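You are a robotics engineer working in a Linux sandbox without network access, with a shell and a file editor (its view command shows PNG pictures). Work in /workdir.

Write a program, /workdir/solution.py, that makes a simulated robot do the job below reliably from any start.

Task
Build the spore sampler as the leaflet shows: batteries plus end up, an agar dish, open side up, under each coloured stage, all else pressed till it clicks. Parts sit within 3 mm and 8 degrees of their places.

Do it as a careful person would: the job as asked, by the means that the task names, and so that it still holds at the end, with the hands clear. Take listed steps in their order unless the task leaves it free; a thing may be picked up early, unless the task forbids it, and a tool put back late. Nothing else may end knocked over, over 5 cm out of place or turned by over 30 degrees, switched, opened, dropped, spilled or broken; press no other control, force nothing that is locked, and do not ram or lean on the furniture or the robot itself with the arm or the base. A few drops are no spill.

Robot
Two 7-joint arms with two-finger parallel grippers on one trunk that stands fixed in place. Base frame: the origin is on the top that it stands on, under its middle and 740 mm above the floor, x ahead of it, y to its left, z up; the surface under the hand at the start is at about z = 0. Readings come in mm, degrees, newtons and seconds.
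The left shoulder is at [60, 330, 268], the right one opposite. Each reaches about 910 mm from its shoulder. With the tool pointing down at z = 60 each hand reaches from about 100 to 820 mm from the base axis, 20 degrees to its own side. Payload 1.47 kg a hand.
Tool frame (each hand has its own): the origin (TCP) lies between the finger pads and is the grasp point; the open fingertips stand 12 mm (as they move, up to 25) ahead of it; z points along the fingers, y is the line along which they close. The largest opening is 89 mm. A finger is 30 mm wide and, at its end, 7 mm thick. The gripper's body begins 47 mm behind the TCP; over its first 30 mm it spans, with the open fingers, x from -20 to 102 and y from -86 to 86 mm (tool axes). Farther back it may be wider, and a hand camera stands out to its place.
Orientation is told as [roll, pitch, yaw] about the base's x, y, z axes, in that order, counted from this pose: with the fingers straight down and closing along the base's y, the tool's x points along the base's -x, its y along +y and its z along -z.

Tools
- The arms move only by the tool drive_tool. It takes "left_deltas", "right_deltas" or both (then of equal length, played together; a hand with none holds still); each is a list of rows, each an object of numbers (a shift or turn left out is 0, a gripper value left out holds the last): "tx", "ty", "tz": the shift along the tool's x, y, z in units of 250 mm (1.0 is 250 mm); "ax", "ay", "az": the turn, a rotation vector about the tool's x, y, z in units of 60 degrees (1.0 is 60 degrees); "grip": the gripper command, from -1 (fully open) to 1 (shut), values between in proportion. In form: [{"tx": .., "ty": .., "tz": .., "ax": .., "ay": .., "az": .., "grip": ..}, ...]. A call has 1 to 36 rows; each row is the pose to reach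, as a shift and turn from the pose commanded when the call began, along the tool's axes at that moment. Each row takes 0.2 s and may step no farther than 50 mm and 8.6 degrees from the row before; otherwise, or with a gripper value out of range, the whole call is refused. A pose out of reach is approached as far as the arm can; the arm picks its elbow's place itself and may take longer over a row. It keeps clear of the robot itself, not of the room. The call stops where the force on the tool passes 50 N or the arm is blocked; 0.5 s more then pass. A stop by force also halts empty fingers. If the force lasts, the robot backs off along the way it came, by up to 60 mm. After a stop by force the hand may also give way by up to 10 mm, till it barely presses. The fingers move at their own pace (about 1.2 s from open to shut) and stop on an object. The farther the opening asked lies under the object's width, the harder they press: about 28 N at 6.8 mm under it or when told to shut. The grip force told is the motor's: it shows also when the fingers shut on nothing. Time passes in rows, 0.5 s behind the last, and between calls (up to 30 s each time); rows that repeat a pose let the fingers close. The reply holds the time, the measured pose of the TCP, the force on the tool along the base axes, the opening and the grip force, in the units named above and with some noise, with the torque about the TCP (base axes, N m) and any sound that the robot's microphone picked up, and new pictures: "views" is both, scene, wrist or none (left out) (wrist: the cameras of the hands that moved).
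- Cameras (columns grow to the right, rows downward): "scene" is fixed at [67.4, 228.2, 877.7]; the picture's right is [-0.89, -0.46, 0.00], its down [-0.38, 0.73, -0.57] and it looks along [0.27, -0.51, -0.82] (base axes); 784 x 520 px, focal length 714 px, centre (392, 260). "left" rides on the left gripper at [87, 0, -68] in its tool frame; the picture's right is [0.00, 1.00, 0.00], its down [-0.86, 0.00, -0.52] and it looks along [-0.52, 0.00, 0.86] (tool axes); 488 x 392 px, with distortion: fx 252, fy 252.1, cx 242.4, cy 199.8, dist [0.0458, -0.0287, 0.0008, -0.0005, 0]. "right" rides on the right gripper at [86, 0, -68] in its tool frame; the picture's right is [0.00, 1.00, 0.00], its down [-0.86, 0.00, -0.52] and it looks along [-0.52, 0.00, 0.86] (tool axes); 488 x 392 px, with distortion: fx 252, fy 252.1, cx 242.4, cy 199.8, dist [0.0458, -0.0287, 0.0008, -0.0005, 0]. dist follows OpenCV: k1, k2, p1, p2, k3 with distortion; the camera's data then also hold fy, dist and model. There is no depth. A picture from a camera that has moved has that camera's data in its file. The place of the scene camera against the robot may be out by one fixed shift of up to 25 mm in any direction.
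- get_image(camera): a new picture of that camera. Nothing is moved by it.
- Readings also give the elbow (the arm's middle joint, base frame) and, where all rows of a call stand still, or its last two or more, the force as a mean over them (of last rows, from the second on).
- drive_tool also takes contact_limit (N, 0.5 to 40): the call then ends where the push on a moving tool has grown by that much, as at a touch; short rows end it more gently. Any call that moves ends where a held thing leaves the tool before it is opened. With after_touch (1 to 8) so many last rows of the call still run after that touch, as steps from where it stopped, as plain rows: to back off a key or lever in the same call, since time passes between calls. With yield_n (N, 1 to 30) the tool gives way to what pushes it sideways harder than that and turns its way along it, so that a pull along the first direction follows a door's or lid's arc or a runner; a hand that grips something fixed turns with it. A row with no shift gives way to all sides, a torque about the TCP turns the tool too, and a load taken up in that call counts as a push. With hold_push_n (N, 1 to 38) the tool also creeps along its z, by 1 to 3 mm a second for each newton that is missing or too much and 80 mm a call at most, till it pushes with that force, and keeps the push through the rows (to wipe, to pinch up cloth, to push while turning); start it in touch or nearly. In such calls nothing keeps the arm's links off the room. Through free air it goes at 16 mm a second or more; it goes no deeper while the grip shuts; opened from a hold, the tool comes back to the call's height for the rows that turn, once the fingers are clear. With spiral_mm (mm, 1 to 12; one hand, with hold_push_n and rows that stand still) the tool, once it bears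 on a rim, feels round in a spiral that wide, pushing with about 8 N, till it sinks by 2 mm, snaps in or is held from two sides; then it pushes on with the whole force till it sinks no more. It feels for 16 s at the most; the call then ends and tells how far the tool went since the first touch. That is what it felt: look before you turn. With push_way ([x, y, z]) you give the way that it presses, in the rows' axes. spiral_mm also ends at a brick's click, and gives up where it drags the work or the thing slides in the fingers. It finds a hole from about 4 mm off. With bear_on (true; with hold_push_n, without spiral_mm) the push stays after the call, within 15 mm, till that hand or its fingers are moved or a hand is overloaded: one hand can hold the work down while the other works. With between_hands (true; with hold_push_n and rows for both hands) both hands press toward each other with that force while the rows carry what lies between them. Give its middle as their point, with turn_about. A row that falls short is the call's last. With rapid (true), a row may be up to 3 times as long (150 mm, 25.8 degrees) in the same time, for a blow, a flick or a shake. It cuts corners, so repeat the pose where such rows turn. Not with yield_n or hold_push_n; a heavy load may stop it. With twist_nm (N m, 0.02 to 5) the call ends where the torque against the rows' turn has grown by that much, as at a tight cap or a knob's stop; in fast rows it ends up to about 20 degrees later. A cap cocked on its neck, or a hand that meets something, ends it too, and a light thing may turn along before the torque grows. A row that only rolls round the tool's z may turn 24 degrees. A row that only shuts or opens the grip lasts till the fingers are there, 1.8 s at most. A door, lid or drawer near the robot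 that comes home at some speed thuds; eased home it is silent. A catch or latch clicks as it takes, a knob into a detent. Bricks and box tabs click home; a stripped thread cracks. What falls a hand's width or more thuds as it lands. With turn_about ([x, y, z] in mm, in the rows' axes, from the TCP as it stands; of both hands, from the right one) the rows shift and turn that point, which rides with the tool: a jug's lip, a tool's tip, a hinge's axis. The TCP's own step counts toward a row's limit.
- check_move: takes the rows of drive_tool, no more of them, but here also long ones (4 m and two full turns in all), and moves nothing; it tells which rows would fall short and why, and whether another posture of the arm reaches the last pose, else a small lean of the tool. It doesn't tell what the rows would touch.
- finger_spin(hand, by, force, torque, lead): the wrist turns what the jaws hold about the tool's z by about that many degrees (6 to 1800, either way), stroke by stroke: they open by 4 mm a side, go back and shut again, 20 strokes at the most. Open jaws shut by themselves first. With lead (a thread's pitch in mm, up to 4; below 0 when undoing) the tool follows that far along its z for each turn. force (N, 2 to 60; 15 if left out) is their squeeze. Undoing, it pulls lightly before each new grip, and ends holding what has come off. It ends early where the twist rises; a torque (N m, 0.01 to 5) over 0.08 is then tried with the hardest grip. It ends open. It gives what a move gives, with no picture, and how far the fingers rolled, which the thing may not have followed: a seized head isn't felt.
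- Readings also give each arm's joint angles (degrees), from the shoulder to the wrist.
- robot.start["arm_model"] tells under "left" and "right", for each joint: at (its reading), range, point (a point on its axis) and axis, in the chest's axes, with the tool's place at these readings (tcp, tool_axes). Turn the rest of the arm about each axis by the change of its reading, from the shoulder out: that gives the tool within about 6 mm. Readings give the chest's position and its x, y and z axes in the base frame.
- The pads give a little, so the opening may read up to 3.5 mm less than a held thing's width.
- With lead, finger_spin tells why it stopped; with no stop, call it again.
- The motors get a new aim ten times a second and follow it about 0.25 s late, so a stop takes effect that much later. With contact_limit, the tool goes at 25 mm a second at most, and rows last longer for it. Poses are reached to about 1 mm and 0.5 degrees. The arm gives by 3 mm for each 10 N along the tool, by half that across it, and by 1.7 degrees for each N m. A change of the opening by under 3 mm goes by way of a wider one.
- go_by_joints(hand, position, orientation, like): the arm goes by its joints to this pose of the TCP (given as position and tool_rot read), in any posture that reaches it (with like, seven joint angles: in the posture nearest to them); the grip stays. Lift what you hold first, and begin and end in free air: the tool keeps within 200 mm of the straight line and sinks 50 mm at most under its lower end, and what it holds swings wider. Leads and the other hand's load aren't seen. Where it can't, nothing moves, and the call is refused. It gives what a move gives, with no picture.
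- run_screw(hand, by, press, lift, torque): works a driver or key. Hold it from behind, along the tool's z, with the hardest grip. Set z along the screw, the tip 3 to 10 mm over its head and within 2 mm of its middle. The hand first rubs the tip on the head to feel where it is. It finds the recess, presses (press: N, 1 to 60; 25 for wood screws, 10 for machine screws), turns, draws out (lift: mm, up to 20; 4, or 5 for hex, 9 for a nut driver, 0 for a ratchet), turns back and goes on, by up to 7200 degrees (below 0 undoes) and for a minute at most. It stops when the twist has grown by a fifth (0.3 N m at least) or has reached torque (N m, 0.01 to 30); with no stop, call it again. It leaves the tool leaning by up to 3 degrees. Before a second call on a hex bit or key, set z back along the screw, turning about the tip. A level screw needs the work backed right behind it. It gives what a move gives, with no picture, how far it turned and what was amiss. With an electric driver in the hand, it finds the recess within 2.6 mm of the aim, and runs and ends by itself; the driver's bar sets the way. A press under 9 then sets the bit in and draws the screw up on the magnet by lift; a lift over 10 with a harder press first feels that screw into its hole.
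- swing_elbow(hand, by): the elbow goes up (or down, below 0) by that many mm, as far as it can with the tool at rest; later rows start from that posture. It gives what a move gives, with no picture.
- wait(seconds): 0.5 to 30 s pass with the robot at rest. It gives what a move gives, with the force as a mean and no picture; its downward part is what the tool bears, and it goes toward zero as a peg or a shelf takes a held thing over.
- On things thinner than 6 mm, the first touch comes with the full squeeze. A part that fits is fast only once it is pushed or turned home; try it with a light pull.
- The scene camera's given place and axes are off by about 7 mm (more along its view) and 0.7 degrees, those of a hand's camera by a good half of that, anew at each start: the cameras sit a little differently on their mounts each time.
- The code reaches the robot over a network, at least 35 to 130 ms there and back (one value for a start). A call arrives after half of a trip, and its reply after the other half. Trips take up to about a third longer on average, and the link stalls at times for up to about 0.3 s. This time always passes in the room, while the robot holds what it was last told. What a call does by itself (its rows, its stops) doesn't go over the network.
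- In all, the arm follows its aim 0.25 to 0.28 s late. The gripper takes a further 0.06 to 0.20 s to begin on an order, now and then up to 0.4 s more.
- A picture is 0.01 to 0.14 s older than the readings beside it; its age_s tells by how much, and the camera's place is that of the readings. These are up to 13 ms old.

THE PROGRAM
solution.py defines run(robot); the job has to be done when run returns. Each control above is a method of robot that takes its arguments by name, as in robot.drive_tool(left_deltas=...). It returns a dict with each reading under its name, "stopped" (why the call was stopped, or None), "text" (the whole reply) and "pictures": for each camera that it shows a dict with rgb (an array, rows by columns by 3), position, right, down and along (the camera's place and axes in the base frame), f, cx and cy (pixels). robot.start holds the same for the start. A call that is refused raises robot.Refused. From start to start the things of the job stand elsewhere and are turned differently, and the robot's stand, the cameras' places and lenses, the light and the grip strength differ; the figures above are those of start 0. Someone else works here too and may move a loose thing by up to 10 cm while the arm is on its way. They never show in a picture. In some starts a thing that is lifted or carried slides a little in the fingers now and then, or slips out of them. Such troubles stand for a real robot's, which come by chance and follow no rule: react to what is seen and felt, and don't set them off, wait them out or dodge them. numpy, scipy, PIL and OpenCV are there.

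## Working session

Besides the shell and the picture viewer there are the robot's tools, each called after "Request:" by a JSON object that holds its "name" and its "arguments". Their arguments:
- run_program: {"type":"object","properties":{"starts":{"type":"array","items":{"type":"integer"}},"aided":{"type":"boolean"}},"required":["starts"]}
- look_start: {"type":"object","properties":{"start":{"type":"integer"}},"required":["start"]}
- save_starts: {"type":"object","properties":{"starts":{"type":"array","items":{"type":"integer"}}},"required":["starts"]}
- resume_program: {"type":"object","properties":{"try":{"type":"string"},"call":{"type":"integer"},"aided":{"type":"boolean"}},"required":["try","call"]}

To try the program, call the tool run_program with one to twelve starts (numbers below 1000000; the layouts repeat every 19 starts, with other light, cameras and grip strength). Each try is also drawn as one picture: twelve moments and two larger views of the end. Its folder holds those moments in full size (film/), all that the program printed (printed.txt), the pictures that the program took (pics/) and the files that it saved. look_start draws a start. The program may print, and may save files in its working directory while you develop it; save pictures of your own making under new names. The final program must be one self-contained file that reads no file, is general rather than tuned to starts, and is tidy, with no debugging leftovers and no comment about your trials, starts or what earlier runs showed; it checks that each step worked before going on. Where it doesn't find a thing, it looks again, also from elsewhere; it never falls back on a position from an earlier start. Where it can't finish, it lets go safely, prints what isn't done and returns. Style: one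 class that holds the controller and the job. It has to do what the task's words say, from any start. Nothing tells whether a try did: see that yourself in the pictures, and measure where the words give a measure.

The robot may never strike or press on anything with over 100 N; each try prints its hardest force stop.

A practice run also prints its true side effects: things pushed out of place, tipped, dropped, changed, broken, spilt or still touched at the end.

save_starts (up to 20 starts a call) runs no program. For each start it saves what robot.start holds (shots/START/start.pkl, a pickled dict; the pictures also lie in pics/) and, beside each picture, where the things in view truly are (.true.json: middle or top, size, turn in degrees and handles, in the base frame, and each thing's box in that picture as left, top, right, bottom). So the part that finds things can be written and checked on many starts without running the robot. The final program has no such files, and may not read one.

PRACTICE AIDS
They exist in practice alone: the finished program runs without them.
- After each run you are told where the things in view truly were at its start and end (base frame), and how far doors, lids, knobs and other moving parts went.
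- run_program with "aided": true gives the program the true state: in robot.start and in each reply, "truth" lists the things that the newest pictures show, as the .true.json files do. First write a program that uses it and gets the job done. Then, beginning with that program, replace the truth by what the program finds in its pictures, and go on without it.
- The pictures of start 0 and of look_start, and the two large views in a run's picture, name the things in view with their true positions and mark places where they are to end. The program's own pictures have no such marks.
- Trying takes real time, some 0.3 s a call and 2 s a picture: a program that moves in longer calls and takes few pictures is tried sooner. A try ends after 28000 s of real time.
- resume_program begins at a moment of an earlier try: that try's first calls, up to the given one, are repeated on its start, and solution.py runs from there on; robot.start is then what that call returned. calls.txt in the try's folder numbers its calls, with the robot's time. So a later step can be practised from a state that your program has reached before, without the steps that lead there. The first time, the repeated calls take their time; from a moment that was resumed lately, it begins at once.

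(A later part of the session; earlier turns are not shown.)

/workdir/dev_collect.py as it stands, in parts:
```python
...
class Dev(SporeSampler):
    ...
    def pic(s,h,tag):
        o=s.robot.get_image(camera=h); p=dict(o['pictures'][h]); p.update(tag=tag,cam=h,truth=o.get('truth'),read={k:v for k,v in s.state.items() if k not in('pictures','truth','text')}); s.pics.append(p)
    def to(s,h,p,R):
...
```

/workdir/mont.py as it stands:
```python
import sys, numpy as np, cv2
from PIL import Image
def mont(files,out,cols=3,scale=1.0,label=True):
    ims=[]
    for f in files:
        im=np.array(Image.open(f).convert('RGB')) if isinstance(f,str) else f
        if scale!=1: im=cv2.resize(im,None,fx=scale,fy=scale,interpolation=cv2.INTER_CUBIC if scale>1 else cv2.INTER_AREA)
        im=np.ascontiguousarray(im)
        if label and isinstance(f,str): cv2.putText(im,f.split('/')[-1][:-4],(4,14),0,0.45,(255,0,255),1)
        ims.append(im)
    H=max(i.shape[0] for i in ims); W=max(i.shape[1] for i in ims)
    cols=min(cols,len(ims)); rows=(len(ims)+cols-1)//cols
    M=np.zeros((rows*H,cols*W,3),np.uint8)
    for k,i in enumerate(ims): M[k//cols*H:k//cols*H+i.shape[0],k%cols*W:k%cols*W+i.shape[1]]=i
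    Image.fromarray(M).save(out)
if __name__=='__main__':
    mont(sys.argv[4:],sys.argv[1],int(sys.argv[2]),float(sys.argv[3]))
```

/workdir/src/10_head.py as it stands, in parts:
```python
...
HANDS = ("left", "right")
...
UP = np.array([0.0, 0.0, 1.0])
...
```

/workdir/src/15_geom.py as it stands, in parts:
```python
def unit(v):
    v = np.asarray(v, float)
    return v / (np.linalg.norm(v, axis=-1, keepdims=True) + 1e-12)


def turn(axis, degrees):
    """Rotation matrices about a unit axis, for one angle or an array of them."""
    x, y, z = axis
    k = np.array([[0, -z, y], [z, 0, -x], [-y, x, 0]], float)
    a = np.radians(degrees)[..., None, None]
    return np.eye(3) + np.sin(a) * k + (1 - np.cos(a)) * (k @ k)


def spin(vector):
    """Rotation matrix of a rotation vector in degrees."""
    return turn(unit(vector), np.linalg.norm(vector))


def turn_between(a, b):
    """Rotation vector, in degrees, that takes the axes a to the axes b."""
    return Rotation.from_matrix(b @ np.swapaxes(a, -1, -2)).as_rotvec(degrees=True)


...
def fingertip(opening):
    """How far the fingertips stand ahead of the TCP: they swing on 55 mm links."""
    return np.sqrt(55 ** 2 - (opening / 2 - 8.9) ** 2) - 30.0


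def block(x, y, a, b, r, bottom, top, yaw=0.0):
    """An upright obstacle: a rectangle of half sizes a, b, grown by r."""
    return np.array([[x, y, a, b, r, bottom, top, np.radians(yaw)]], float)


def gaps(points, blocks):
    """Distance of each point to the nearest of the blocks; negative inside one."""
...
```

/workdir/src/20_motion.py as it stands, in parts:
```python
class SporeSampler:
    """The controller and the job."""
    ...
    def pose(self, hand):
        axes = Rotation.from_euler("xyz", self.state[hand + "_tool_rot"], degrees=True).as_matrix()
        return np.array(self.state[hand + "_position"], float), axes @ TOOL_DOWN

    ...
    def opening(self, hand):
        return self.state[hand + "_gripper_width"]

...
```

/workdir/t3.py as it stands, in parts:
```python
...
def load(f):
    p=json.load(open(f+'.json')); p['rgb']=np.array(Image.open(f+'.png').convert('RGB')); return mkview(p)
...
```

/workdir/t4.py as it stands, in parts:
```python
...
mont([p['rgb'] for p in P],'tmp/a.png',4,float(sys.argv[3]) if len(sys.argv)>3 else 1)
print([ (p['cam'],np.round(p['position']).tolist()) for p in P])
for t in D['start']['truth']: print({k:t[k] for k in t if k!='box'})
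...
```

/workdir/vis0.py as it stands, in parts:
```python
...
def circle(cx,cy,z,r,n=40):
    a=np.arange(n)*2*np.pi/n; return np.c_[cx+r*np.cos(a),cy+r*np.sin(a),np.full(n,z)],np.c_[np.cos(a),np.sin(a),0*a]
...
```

View /workdir/tmp/a.png

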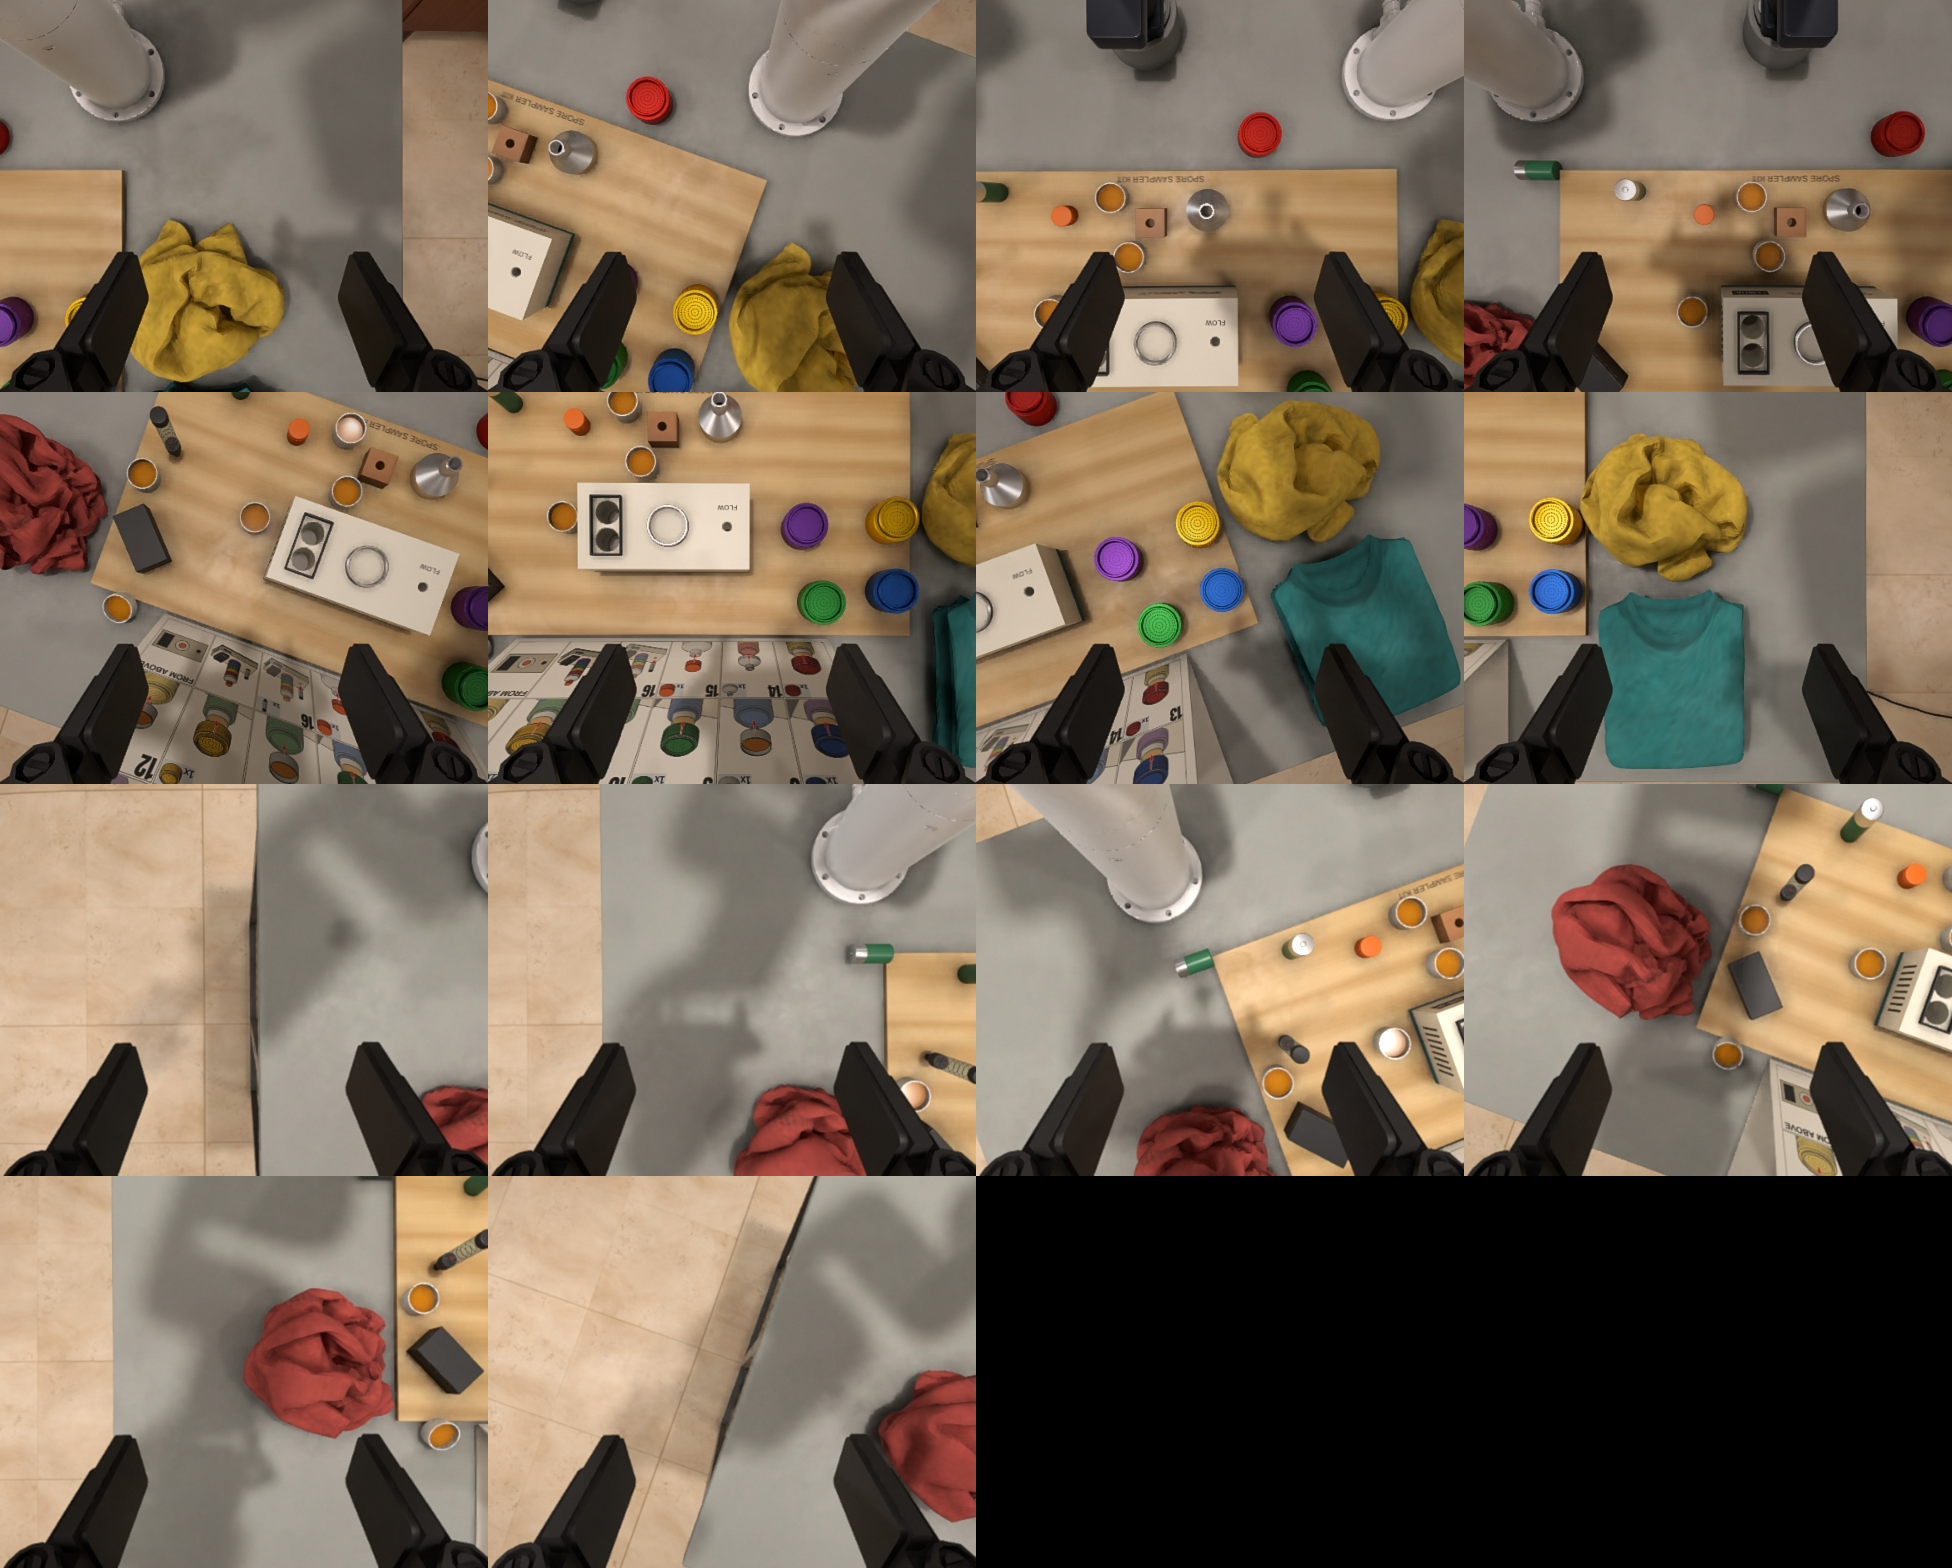

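```bash
cd /workdir && cat > t5.py <<'E'
import pickle,sys,numpy as np,cv2
from mont import mont
P=pickle.load(open('runs/003_start2/pics.pkl','rb'))
import collections
print(collections.Counter((p['tag'],p['cam']) for p in P))
ims=[]
for tag in ('stage','cone','cap','flow','dish','batt','cover'):
    Q=[p for p in P if p['tag']==tag]
    for p in Q[:4]:
        w=70
        ims.append(cv2.resize(p['rgb'][200-w:200+w,242-w:242+w],(420,420),interpolation=cv2.INTER_CUBIC))
    ims+= [np.zeros_like(ims[-1])]*(4-len(Q[:4]))
mont(ims[:16],'tmp/a.png',4,1); mont(ims[16:],'tmp/b.png',4,1)
E
python t5.py
```

```text
Counter({('base', 'right'): 10, ('base', 'left'): 9, ('stage', 'left'): 4, ('cap', 'left'): 4, ('cover', 'right'): 4, ('flow', 'left'): 3, ('cone', 'left'): 2, ('dish', 'right'): 2, ('batt', 'right'): 2})
```

View /workdir/tmp/a.png

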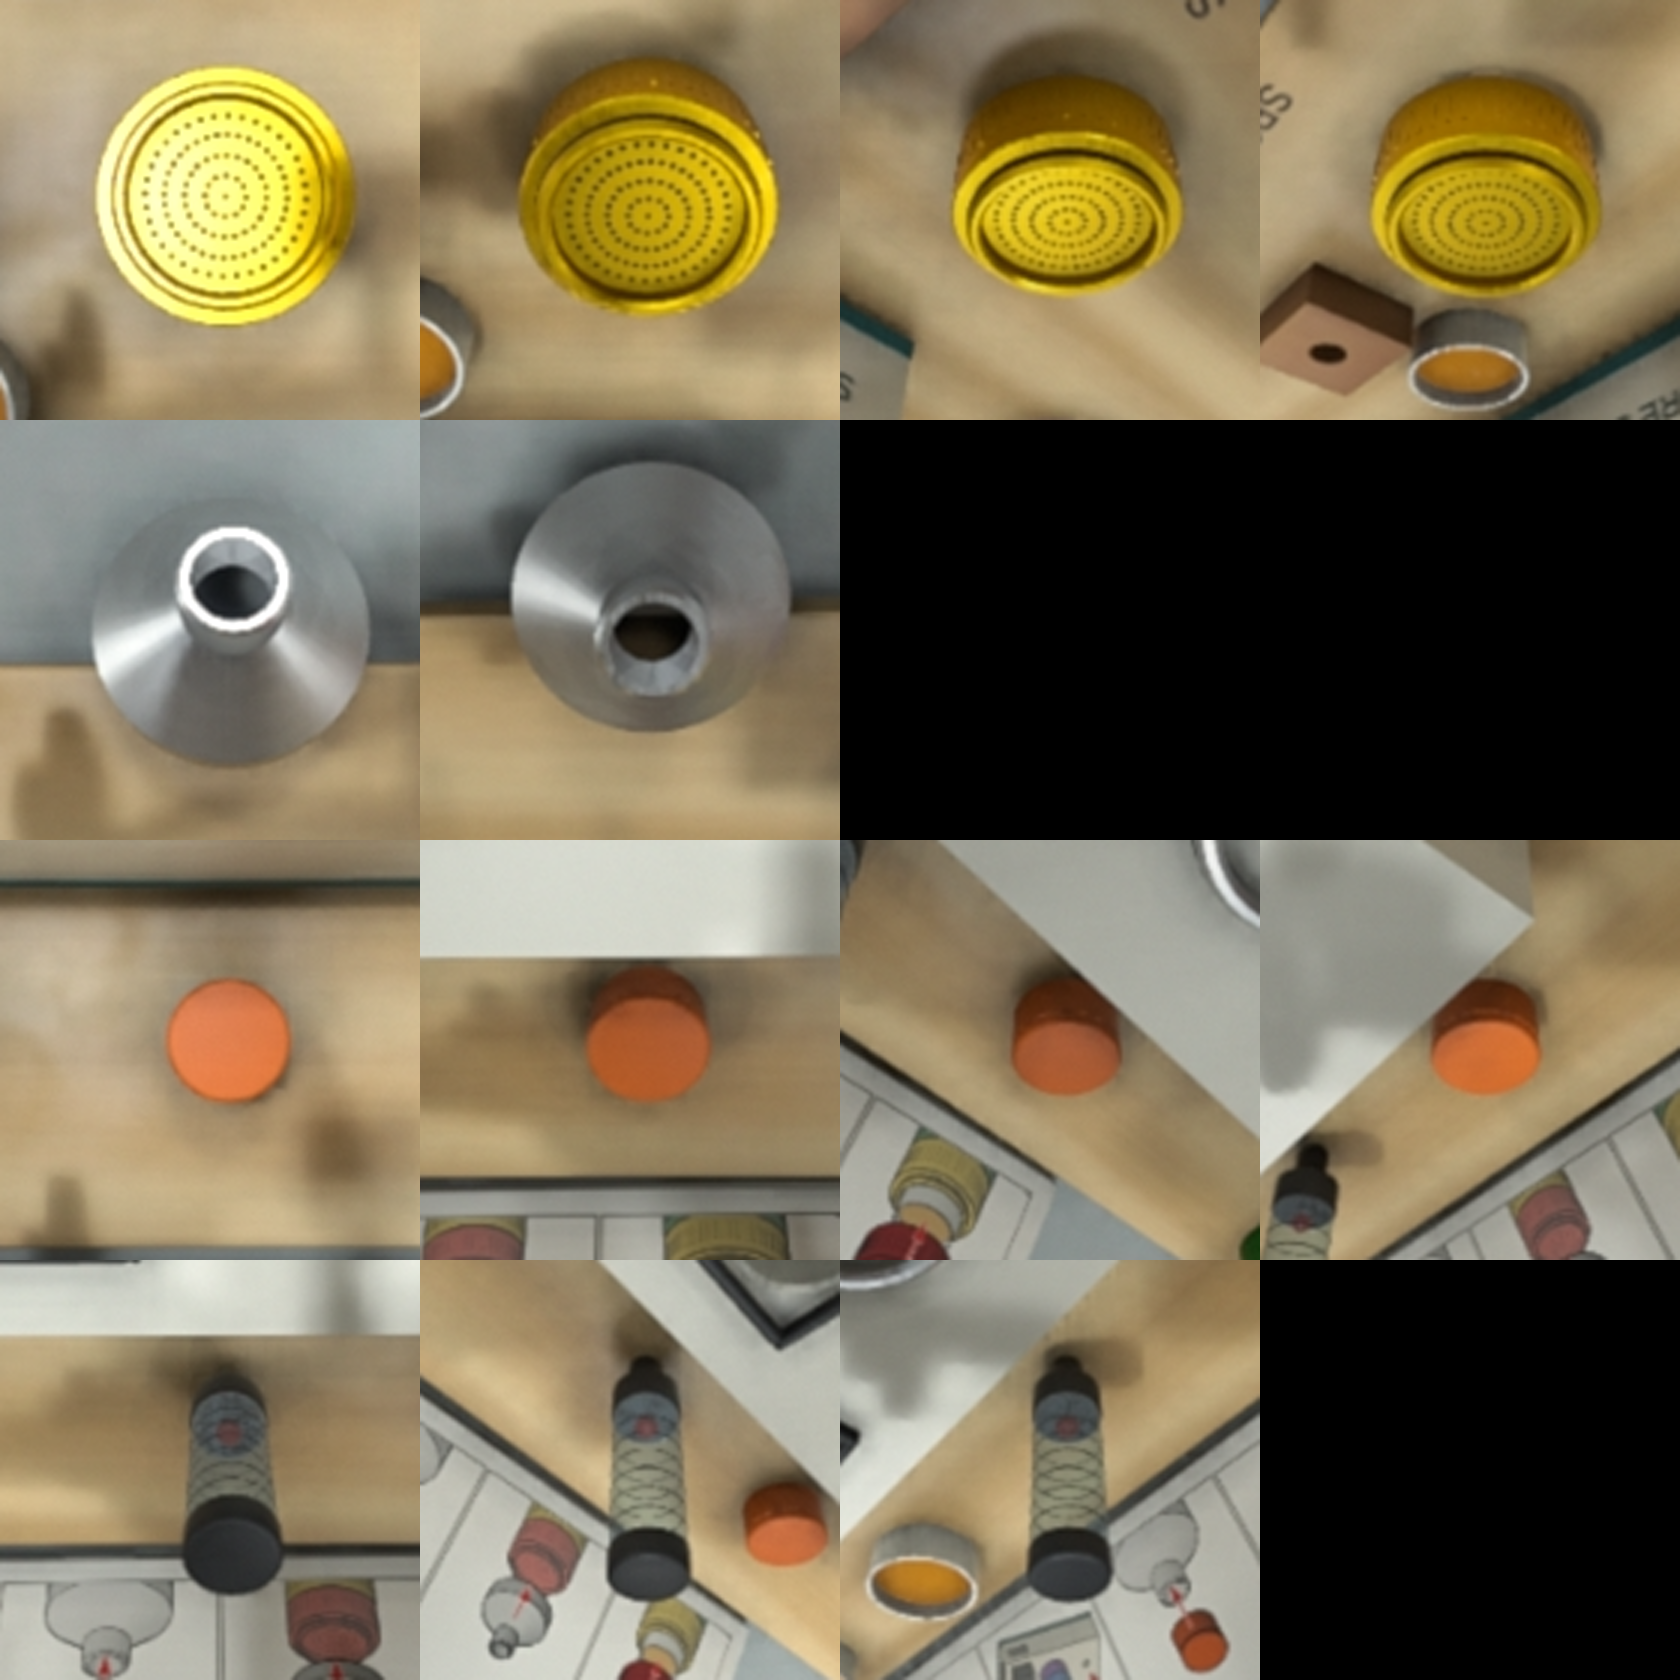

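View /workdir/tmp/b.png

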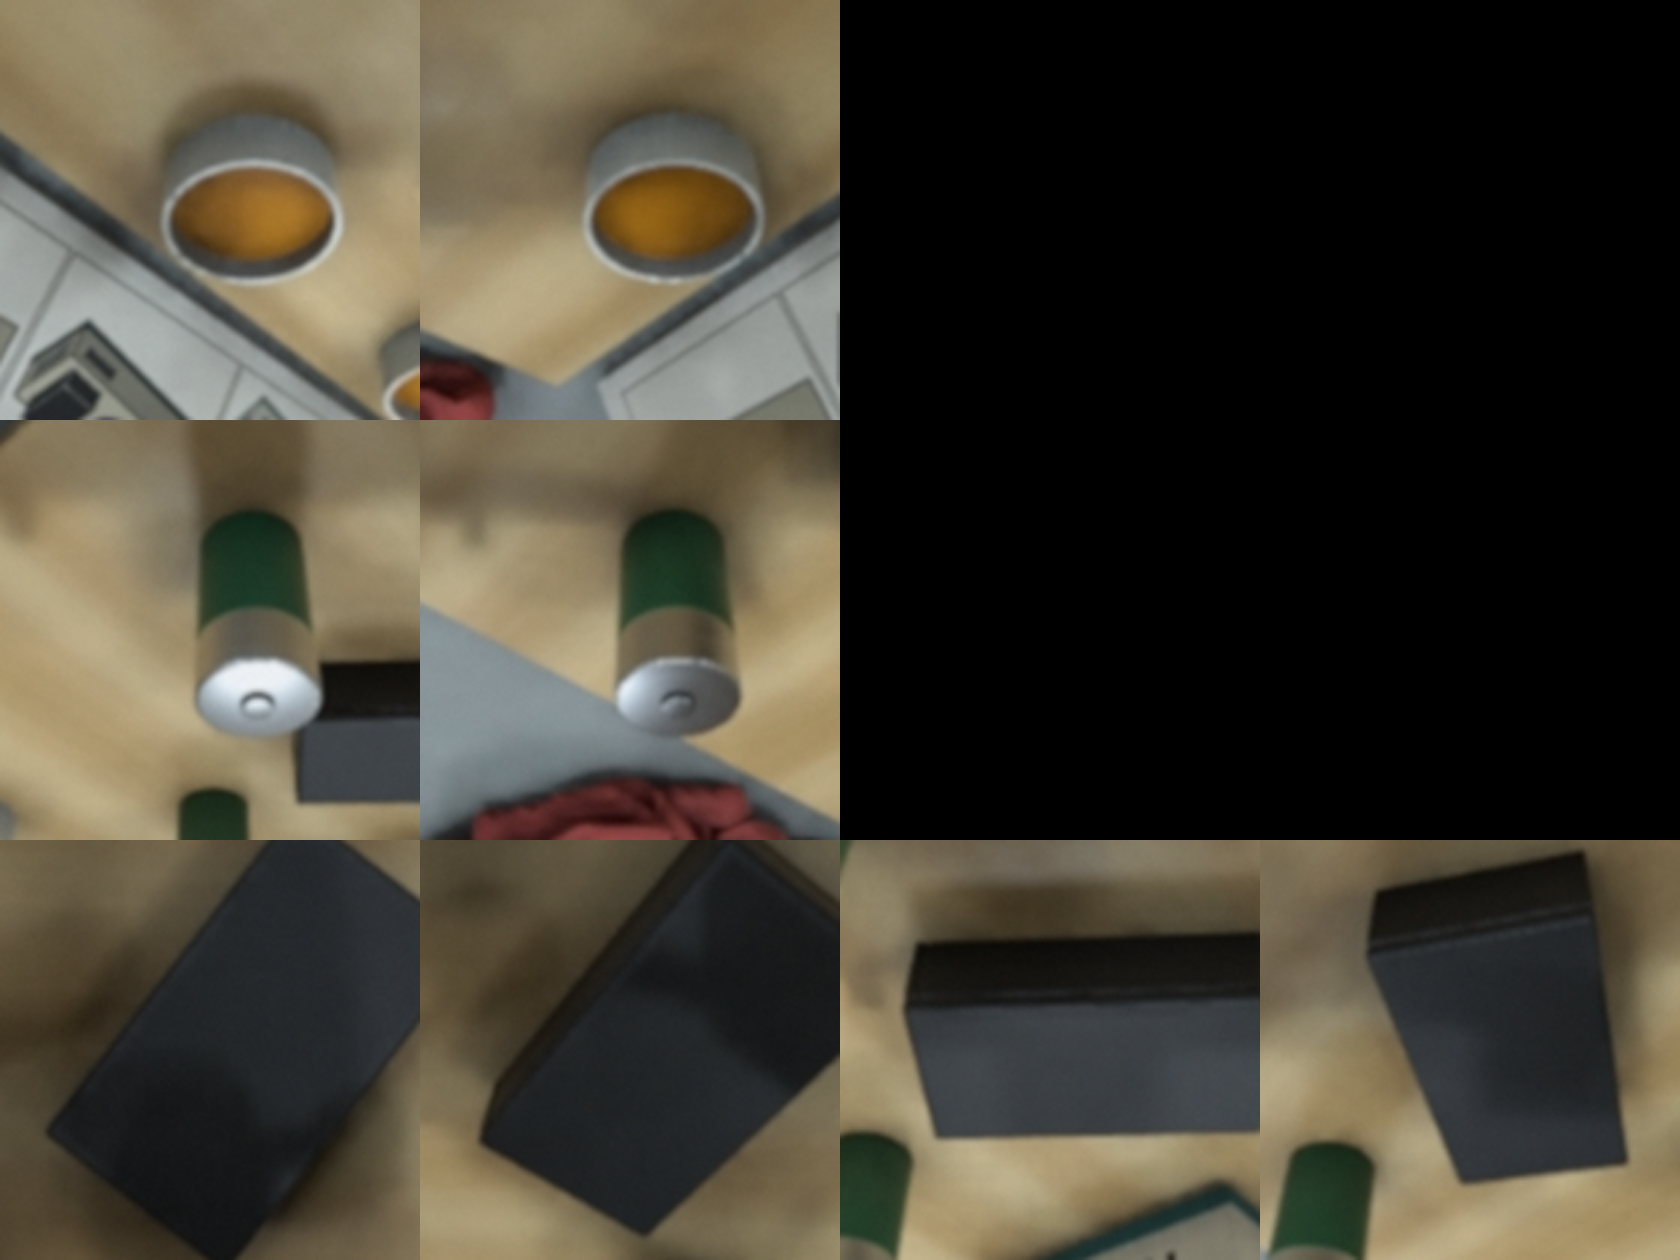

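```bash
cd /workdir && cat > src/17_shapes.py <<'E'


def hoop(r, z, x=0.0, y=0.0):
    """Points along a level circle, each followed by its tangent."""
    a = np.linspace(0, 2 * np.pi, int(np.clip(2 * r, 12, 36)), endpoint=False)
    return np.c_[x + r * np.cos(a), y + r * np.sin(a), z + 0 * a, -np.sin(a), np.cos(a), 0 * a]


def stroke(a, b):
    """Points along a straight edge, each followed by its tangent."""
    along = np.subtract(b, a)
    count = int(np.clip(np.linalg.norm(along) / 4, 2, 24))
    return np.c_[a + np.outer(np.arange(count) + 0.5, along / count), [unit(along)] * count]


def outline(x, a, b, z):
    corners = [(x + a, b, z), (x - a, b, z), (x - a, -b, z), (x + a, -b, z)]
    return np.vstack([stroke(corners[i - 1], corners[i]) for i in range(4)])


def crate(a, b, height):
    posts = [stroke((x, y, 0), (x, y, height)) for x in (-a, a) for y in (-b, b)]
    return np.vstack([outline(0, a, b, 0), outline(0, a, b, height), *posts])


def patch(xs, ys, zs):
    return np.stack(np.meshgrid(xs, ys, zs), -1).reshape(-1, 3).astype(float)


def turned(name, section):
    """A round part from its section: radius, height and the colour that begins there."""
    corners = np.array([row[:2] for row in section], float)
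    inside = np.zeros((400, 160), np.uint8)
    cv2.fillPoly(inside, [np.rint(4 * corners + (0, 32)).astype(np.int32)], 1)
    field = (cv2.distanceTransform(1 - inside, cv2.DIST_L2, 3)
             - cv2.distanceTransform(inside, cv2.DIST_L2, 3)) / 4

    def distance(p):
        rows = (4 * p[..., 2] + 32.5).astype(int).clip(0, 399)
        return field[rows, (4 * np.hypot(p[..., 0], p[..., 1]) + 0.5).astype(int).clip(0, 159)]

    paint, walls = {}, []
    for a, b, row in zip(corners, corners[1:], section):
        if b[1] - a[1] > 3:
            walls.append((a, b))
        if len(row) > 2:
            spots = stroke(np.r_[a, 0], np.r_[b, 0])[:, :2]
            rings = np.vstack([hoop(r, z)[::3, :3] for r, z in spots])
            paint[row[2]] = np.vstack([paint.get(row[2], rings[:0]), rings])
    radius, height = corners.max(0)
    return Record(name=name, edges=np.vstack([hoop(r, z) for r, z in corners if r > 0]),
                  walls=walls, distance=distance, paint=paint, height=height,
                  half=np.array([0.0, 0.0, radius]), round=True)


def boxy(name, a, b, height, edges, paint, hollow=None):
    """A box of half sizes a, b, with further edges and the places of its colours."""
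    solid = block(0, 0, a, b, 0, 0, height)

    def distance(p):
        return gaps(p, solid) if hollow is None else np.maximum(gaps(p, solid), -gaps(p, hollow))

    return Record(name=name, edges=np.vstack([crate(a, b, height), *edges]), walls=[],
                  distance=distance, paint=paint, height=height,
                  half=np.array([a, b, 0.0]), round=False)
E
cat > src/30_vision.py <<'E'

    # ------------------------------------------------------------------ pictures
    def view_of(self, hand, picture):
        """A picture freed of distortion, with the state of the hand that took it."""
        lens = np.array([[picture["f"], 0, picture["cx"]],
                         [0, picture.get("fy", picture["f"]), picture["cy"]], [0, 0, 1]], float)
        rgb = np.asarray(picture["rgb"], np.uint8)
        maps = cv2.initUndistortRectifyMap(lens, np.array(picture.get("dist", [0] * 5), float),
                                           None, lens, rgb.shape[1::-1], cv2.CV_32FC1)
        u, _, v = np.linalg.svd(np.array([picture[k] for k in ("right", "down", "along")], float).T)
        held = self.held[hand] and self.in_room(hand)
        return Record(rgb=cv2.remap(rgb, *maps, cv2.INTER_CUBIC, borderMode=cv2.BORDER_REPLICATE),
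                      lens=lens, place=np.array(picture["position"], float), axes=u @ v, hand=hand,
                      tool=self.pose(hand), opening=self.opening(hand), held=held, layers={})

    def snap(self, hand):
        return self.view_of(hand, self.robot.get_image(camera=hand)["pictures"][hand])

    def camera(self, view):
        mount = self.mount[view.hand]
        return view.place + view.axes @ mount[:3], view.axes @ spin(mount[3:])

    def project(self, view, points):
        """Pixels and depths of points."""
        eye, axes = self.camera(view)
        p = (points - eye) @ (view.lens @ axes.T).T
        return p[..., :2] / np.maximum(p[..., 2:], 1), p[..., 2]

    def layer(self, view, name):
        """A map of the picture: where it is free of the hand, its edges, or one colour."""
        if name not in view.layers:
            make = {"free": self.free_map, "edges": self.edge_map}.get(name)
            view.layers[name] = make(view) if make else self.colour_map(view, name)
        return view.layers[name]

    def free_map(self, view):
        free = np.zeros(view.rgb.shape[:2], np.uint8)
        free[7:-7, 7:-7] = 1
        position, axes = view.tool
        lumps = [position + box @ axes.T for box in finger_boxes(view.opening)]
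        if view.held:
            lumps.append(view.held.place + view.held.shape.edges[:, :3] @ view.held.axes.T)
        for lump in lumps:
            hull = cv2.convexHull(self.project(view, lump)[0].clip(-3000, 3000).astype(np.int32))
            cv2.fillConvexPoly(free, hull, 0)
            cv2.polylines(free, [hull], True, 0, 8 if self.mount[view.hand].any() else 36)
        return free

    @staticmethod
    def edge_map(view):
        """Each pixel's edge direction at twice its angle, longer for a clearer edge."""
        image = cv2.GaussianBlur(np.sqrt(view.rgb.astype(np.float32) + 10) * 20, None, 0.7)
        gx, gy = (cv2.Sobel(image, -1, i, 1 - i, scale=0.125) for i in (1, 0))
        xx, yy, xy = (cv2.transform(p, np.ones((1, 3))) for p in (gx * gx, gy * gy, gx * gy))
        return np.dstack([xx - yy, 2 * xy]) / (xx + yy + 60)[..., None]

    @staticmethod
    def pick(image, pixels):
        """The map's values at these pixels; those of its border for pixels beyond it."""
        at = (pixels + 0.5).astype(int)
        return image[at[..., 1].clip(0, image.shape[0] - 1), at[..., 0].clip(0, image.shape[1] - 1)]

    # ------------------------------------------------------------------ edge fitting
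    def in_sight(self, view, thing, points, grazing, screens=None):
        """Which points of a thing, given in its own axes, neither it nor a screen hides."""
        rays = unit((self.camera(view)[0] - thing.place) @ thing.axes - points)
        steps = np.array([1.5, 3, 5, 8, 12, 17, 23, 30, 40, 55])
        depth = thing.shape.distance(points[:, None] + rays[:, None] * steps[:, None])
        seen = (depth > np.minimum(grazing * steps, 1) - 0.4).all(1)
        if screens is not None and len(screens):
            probes = points[seen, None] + rays[seen, None] * np.arange(4, 200, 14)[:, None]
            seen[seen] = gaps(thing.place + probes @ thing.axes.T, screens).min(1) > 0
        return seen

    def edges_seen(self, view, thing, screens=None):
        """The edges that a thing shows in a view: points, pixels and normals in the picture."""
        eye = (self.camera(view)[0] - thing.place) @ thing.axes
        rims = [thing.shape.edges[:0]]
        for (r0, z0), (r1, z1) in thing.shape.walls:
            cosine = (r0 + (r1 - r0) / (z1 - z0) * (eye[2] - z0)) / (np.hypot(*eye[:2]) + 1e-9)
            for side in (-1, 1) if abs(cosine) < 0.95 else ():
                a = np.arctan2(eye[1], eye[0]) + side * np.arccos(cosine)
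                out = np.array([np.cos(a), np.sin(a), 0])
                rims.append(stroke(r0 * out + z0 * UP, r1 * out + z1 * UP))
        edges = np.vstack([thing.shape.edges, *rims])
        grazing = np.where(np.arange(len(edges)) < len(thing.shape.edges), 0.06, 0)[:, None]
        edges = edges[self.in_sight(view, thing, edges[:, :3], grazing, screens)]
        points = thing.place + edges[:, :3] @ thing.axes.T
        pixels, depth = self.project(view, points)
        ahead = self.project(view, points + edges[:, 3:] @ thing.axes.T)[0] - pixels
        good = (np.linalg.norm(ahead, axis=1) * depth > 0.35 * view.lens[0, 0]) & (depth > 20)
        return points[good], pixels[good], unit(ahead[good, ::-1] * (1, -1))

    @staticmethod
    def edge_offsets(view, pixels, normals, reach):
        """How far along its normal the clearest near edge lies from each pixel, and its weight."""
        steps = np.arange(-reach - 1.5, reach + 1.6, 0.5)
        across = pixels[:, None] + steps[:, None] * normals[:, None]
        strip = sum(cv2.remap(view.rgb, (across + side * normals[:, None, ::-1] * (1, -1))
                              .astype(np.float32), None, cv2.INTER_CUBIC).astype(np.float32)
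                    for side in (-1, 0, 1)) / 3
        slope = np.sqrt(((strip[:, 2:] - strip[:, :-2]) ** 2).mean(2))
        before, here, after = slope[:, :-2], slope[:, 1:-1], slope[:, 2:]
        merit = (here >= before) * (here > after) * np.sqrt(here)
        merit *= np.exp(-(steps[2:-2] / reach) ** 2)
        at = np.arange(len(pixels)), merit.argmax(1)
        bend = np.minimum(before[at] - 2 * here[at] + after[at], -1e-6)
        offsets = steps[2:-2][at[1]] + np.clip(0.25 * (before[at] - after[at]) / bend, -0.3, 0.3)
        return offsets, (merit[at] > 0) * np.clip(here[at] / 8 - 0.3, 0, 1)

    def fit(self, thing, views, slack, reaches=(4, 3, 2, 1.5), frame=np.eye(3), calibrate=False):
        """A copy of the thing, moved till its edges lie on those of the pictures.

        slack tells how far it may be off along and about the frame's axes. With
        calibrate, the mount of the camera that took the views is fitted as well.
        """
        thing = Record(**vars(thing))
        screens = self.screens(thing)
        stiffness = 1 / np.r_[slack, [6, 6, 6, 1, 1, 1] if calibrate else []].clip(1e-3) ** 2
        moved = np.r_[np.zeros(6), self.mount[views[0].hand] if calibrate else []]
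        for reach in reaches:
            rows, offsets, weights = [np.zeros((0, len(moved)))], [[]], [[]]
            pivot = middle(thing)
            for view in views:
                points, pixels, normals = self.edges_seen(view, thing, screens)
                usable = self.usable(view, thing, pixels)
                if not usable.any():
                    continue
                points, pixels, normals = points[usable], pixels[usable], normals[usable]
                eye, axes = self.camera(view)
                pull = np.c_[normals, -(normals * pixels).sum(1)] @ view.lens @ axes.T
                pull /= ((points - eye) @ axes[:, 2])[:, None]
                columns = [pull @ frame, np.radians(np.cross(points - pivot, pull)) @ frame]
                if calibrate:
                    columns += [-pull @ axes, -np.radians(np.cross(points - eye, pull)) @ axes]
                offset, weight = self.edge_offsets(view, pixels, normals, reach)
                rows, offsets, weights = rows + [np.hstack(columns)], offsets + [offset], weights + [weight]
            rows, offsets, weights = np.vstack(rows), np.hstack(offsets), np.hstack(weights)
            step, misses = np.zeros(len(moved)), 0.3 * offsets
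            for _ in range(4):
                weighted = rows.T * weights / (1 + (3.5 * misses / reach) ** 2)
                step = np.linalg.solve(weighted @ rows + np.diag(stiffness),
                                       weighted @ offsets - stiffness * moved)
                misses = offsets - rows @ step
            moved += step
            twist = spin(frame @ step[3:6])
            thing.place = pivot + frame @ step[:3] + twist @ (thing.place - pivot)
            thing.axes = twist @ thing.axes
            if calibrate:
                self.mount[views[0].hand] = moved[6:].copy()
        thing.match = (weights * (np.abs(misses) < 0.7)).sum() / max(len(misses), 20)
        return thing

    def usable(self, view, thing, pixels):
        """Which of a thing's pixels lie in the picture, and not behind the hand."""
        if getattr(thing, "hand", None) == view.hand:
            return ((pixels > 7) & (pixels < np.array(view.rgb.shape[1::-1]) - 8)).all(-1)
        return self.pick(self.layer(view, "free"), pixels) > 0
E
cat >> src/15_geom.py <<'E'


def middle(thing):
    return thing.place + thing.axes[:, 2] * thing.shape.height / 2
E
cat >> src/17_shapes.py <<'E'


def finger_boxes(opening):
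    """The corners of the fingers' ends, shanks and links, in the tool's axes."""
    tip, y = fingertip(opening), opening / 2
    boxes = [patch((-15, 15), (y, y + 7), (tip - 12, tip)),
             np.vstack([patch((-16, 16), (y, y + 9), tip - 12), patch((-16, 16), (y, y + 15), tip - 42)]),
             np.vstack([patch((-16, 16), (y, y + 20), tip - 38), patch((-16, 16), (10, y + 46), tip - 70)])]
    return boxes + [box * (1, -1, 1) for box in boxes]
E
cat > off.py <<'E'
"""offline harness"""
import pickle,glob,sys,time,numpy as np,cv2
from mont import mont
np.set_printoptions(precision=2,suppress=True,linewidth=170)
exec(compile(''.join(open(f).read() for f in sorted(glob.glob('/workdir/src/*.py'))),'sol','exec'))
class FakeRobot:
    Refused=RuntimeError
    def __init__(s,start): s.start=start
def sets():
    F={}
    for f in glob.glob('runs/008_*/pics.pkl')+glob.glob('runs/009_*/pics.pkl')+glob.glob('runs/010_*/pics.pkl'):
        F[int(f.split('start')[1].split('/')[0])%19]=f
    return dict(sorted(F.items()))
def mk(S,p):
    S.state=p['read']; v=S.view_of(p['cam'],p); v.tag=p['tag']; v.truth=p['truth']; return v
def load(f):
    D=pickle.load(open(f,'rb'))
    if isinstance(D,list):
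        n=int(f.split('start')[1].split('/')[0])%19
        D=dict(pics=D,start=pickle.load(open('shots/%d/start.pkl'%n,'rb')))
    S=SporeSampler(FakeRobot(D['start'])); V=[mk(S,p) for p in D['pics']]
    T=[]
    for tr in [D['start'].get('truth')]+[p['truth'] for p in D['pics']]:
        for t in tr or []:
            if not any(t['name']==u['name'] and np.hypot(*np.subtract(t['centre'],u['centre'])[:2])<8 for u in T): T.append(t)
    return S,V,T
def draw(S,v,things,c=None,w=70,sc=3,free=False):
    im=v.rgb.copy()
    if free: im=(im*(0.5+0.5*S.layer(v,'free')[...,None])).astype(np.uint8)
    if c is None and w: c=S.project(v,middle(things[0]))[0]
    if w:
        o=np.rint(c-w).astype(int); im=cv2.warpAffine(im,np.array([[1,0,-o[0]],[0,1,-o[1]]],float),(2*w,2*w))
    else: o=np.zeros(2)
    im=cv2.resize(im,None,fx=sc,fy=sc,interpolation=cv2.INTER_CUBIC)
    for t in things:
        for a in (S.edges_seen(v,t,S.screens(t))[1]-o+0.5)*sc-0.5:
            if abs(a).max()<5000: cv2.circle(im,(int(round(a[0])),int(round(a[1]))),1 if sc>1.5 else 0,(255,0,255),-1)
    return im
E
cat > t6.py <<'E'
from off import *
SporeSampler.screens=lambda s,t:None
def base_shape():
    return boxy('base',100,50,46,[outline(66,17.7,34.7,50.5),outline(66,15.9,32.5,50.5),outline(66,17.7,34.7,46),hoop(13.5,46,66,16),hoop(13.5,46,66,-16),hoop(5.3,46,-74),hoop(24,51,-5),hoop(20.5,51,-5)],{})
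if __name__=='__main__':
  cal={}
  for L,f in sets().items():
    S,V,T=load(f); b=[t for t in T if 'base' in t['name']]
    t=b[0]; sh=base_shape()
    B=Record(shape=sh,place=np.r_[t['centre'][:2],t['foot_top_z'][0]],axes=turn(UP,t['yaw']))
    t0=time.time()
    for h in HANDS:
        vs=[v for v in V if v.tag=='base' and v.hand==h]
        if not vs: print(L,h,'none'); continue
        b=S.fit(B,vs,[20,20,3,.5,.5,10],(14,10,8,6,4,3,2,1.5,1.5),calibrate=True)
        print(L,h[0],len(vs),b.place-B.place,turn_between(B.axes,b.axes),round(b.match,2),S.mount[h])
    cal[L]=S.mount
  print(time.time()-t0)
  pickle.dump(cal,open('tmp/cal.pkl','wb'))
  mont([draw(S,v,[b],w=0,sc=1.5,free=True) for v in vs],'tmp/a.png',3)
E
python t6.py
```

```text
0 l 5 [ 0.03 -0.46 -0.03] [-0.02 -0.21 -0.13] 0.65 [-2.73  4.09 -0.41  0.54  0.31  0.21]
0 r 6 [ 0.36 -0.45 -0.9 ] [-0.02 -0.27  0.51] 0.68 [-1.02  1.6  -3.44 -0.11  0.62 -0.26]
1 l 5 [ 0.46  0.19 -0.06] [ 0.07 -0.13 -1.33] 0.73 [ 1.02  1.42 -7.21 -0.27 -0.7   1.02]
1 r 6 [ 0.43  0.52 -0.27] [ 0.05 -0.01 -0.01] 0.72 [ 4.67  0.28  0.25  0.42 -0.38 -0.23]
2 l 6 [-0.07  0.45  0.14] [ 0.11  0.08 -0.81] 0.67 [-0.34 -0.69  2.31  0.42 -0.45  0.76]
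2 r 6 [-0.02  0.13 -0.32] [ 0.16 -0.21  0.07] 0.63 [ 0.64 -0.61 -9.34  0.27  0.02  0.22]
3 l 6 [0.36 0.84 0.22] [ 0.22 -0.08 -0.79] 0.66 [ 2.68  2.74 -8.06 -0.33 -0.9   0.7 ]
3 r 6 [-0.24  0.74 -0.3 ] [0.23 0.02 0.17] 0.71 [-3.72 -4.25  4.01 -0.06  0.31 -0.02]
4 l 6 [ 0.34 -0.78 -0.5 ] [-0.12 -0.1  -0.34] 0.73 [ 0.69 -0.61 -0.96 -0.02 -0.27  0.32]
4 r 6 [ 0.55 -0.49 -0.23] [ 0.01 -0.    0.01] 0.7 [-1.02 -1.13  3.23  0.35 -0.14  0.24]
5 l 6 [ 0.14 -0.13 -0.27] [ 0.08 -0.02 -0.09] 0.65 [ 0.85  0.52  2.69  0.28 -0.61  0.18]
5 r 6 [ 0.4  -0.23 -0.6 ] [ 0.04 -0.08  0.25] 0.74 [-3.95  4.01  1.47 -0.05  0.35 -0.01]
6 l 5 [ 0.84  0.17 -0.03] [ 0.07 -0.07 -0.37] 0.75 [-1.02 -3.77 -0.96  0.22 -0.2   0.23]
6 r 6 [ 0.42  0.5  -0.88] [ 0.04 -0.17 -0.2 ] 0.77 [ 5.13  2.37 -2.73  0.17  0.15 -0.35]
7 l 6 [-0.55 -0.23  0.13] [ 0.05 -0.13 -0.28] 0.72 [-2.24  3.4  -2.14 -0.28 -0.76 -0.19]
7 r 5 [-0.24 -0.53  0.12] [-0.01  0.11  0.23] 0.67 [-0.66  1.19  4.01  0.56 -0.07 -0.11]
8 l 5 [-0.4   0.16 -0.63] [ 0.15 -0.16  0.31] 0.69 [-0.87  4.8   7.72  0.02  0.55 -0.23]
8 r 6 [-0.28 -0.03 -0.68] [ 0.2  -0.12  0.48] 0.64 [ 1.64 -0.98 -1.41  0.13  0.33 -0.47]
9 l 6 [-0.26 -0.06 -0.31] [-0.12 -0.21  0.18] 0.67 [ 3.48 -1.7  -2.63 -0.33  0.2  -0.34]
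9 r 6 [-0.23 -0.63 -0.01] [-0.11 -0.15  0.23] 0.68 [-0.37 -0.57  0.33 -0.15 -0.52 -0.12]
10 l 5 [-0.83  0.81  0.53] [ 0.09  0.08 -0.48] 0.73 [ 1.5  -1.08  5.44  0.03 -0.74 -0.  ]
10 r 6 [-0.92  0.44 -0.87] [ 0.19 -0.08  0.53] 0.61 [-0.79  0.99 12.27 -0.02  0.29 -0.3 ]
11 l 6 [ 0.58 -0.    0.  ] [ 0.12  0.09 -0.71] 0.66 [-1.34  4.81 -4.2   0.19 -0.    0.86]
11 r 6 [0.53 0.32 0.4 ] [ 0.01  0.01 -0.05] 0.72 [-1.16  2.87 -0.23  0.49  0.23  0.07]
12 l 5 [-0.18 -1.04  0.67] [-0.14 -0.04 -0.88] 0.66 [ 1.49 -0.29  3.86  0.11 -0.26  0.79]
12 r 6 [ 0.34 -0.92 -0.61] [-0.23 -0.01  0.18] 0.7 [-2.31 -5.07 -6.67  0.22  0.09  0.11]
13 l 6 [ 0.06 -0.37  0.12] [ 0.1  -0.11 -0.32] 0.7 [ 0.51  4.3  -6.39 -0.05 -0.43  0.56]
13 r 6 [ 0.36 -0.13 -0.2 ] [ 0.11  0.11 -0.52] 0.69 [ 4.92  2.64 -4.97  0.03 -0.17  0.4 ]
14 l 6 [ 0.69 -0.7  -0.08] [-0.04 -0.29  0.  ] 0.76 [ 1.62  0.08 -1.94  0.29  0.42  0.05]
14 r 6 [ 0.79 -0.2  -0.31] [-0.08 -0.1   0.28] 0.75 [ 2.54  3.71 -4.34  0.32  0.07 -0.39]
15 l 5 [-0.36 -0.61 -0.89] [-0.02  0.22  0.27] 0.69 [ 2.15  0.81 -0.73  0.31  0.57 -0.79]
15 r 6 [ 0.13 -0.44 -0.38] [-0.08 -0.1   0.44] 0.72 [ 1.5   1.37  0.67  0.87  0.13 -0.53]
16 l 5 [ 0.03 -0.66 -0.33] [-0.12  0.18 -0.27] 0.7 [ 0.5   3.08 -2.71  0.09 -0.02  0.37]
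16 r 6 [ 0.29 -0.2  -0.76] [-0.09  0.05  0.7 ] 0.74 [-0.43  0.91  1.84  0.27  0.12 -0.16]
17 l 5 [-0.64  0.72 -0.21] [ 0.11  0.21 -0.  ] 0.65 [ 1.01  4.01  0.13 -0.1   0.03  0.35]
17 r 6 [-0.93  0.44 -0.78] [-0.01 -0.03  0.65] 0.73 [-1.43  0.98  0.59 -0.26  0.29 -0.48]
18 l 6 [-0.22 -0.31 -0.16] [ 0.19 -0.02  0.  ] 0.65 [ 2.29 -0.41 -0.39 -0.07  0.01  0.35]
18 r 6 [ 0.1  -0.39 -0.9 ] [0.02 0.19 0.13] 0.64 [ 0.67 -3.59  5.05  0.12  0.16 -0.25]
0.9740278720855713
```

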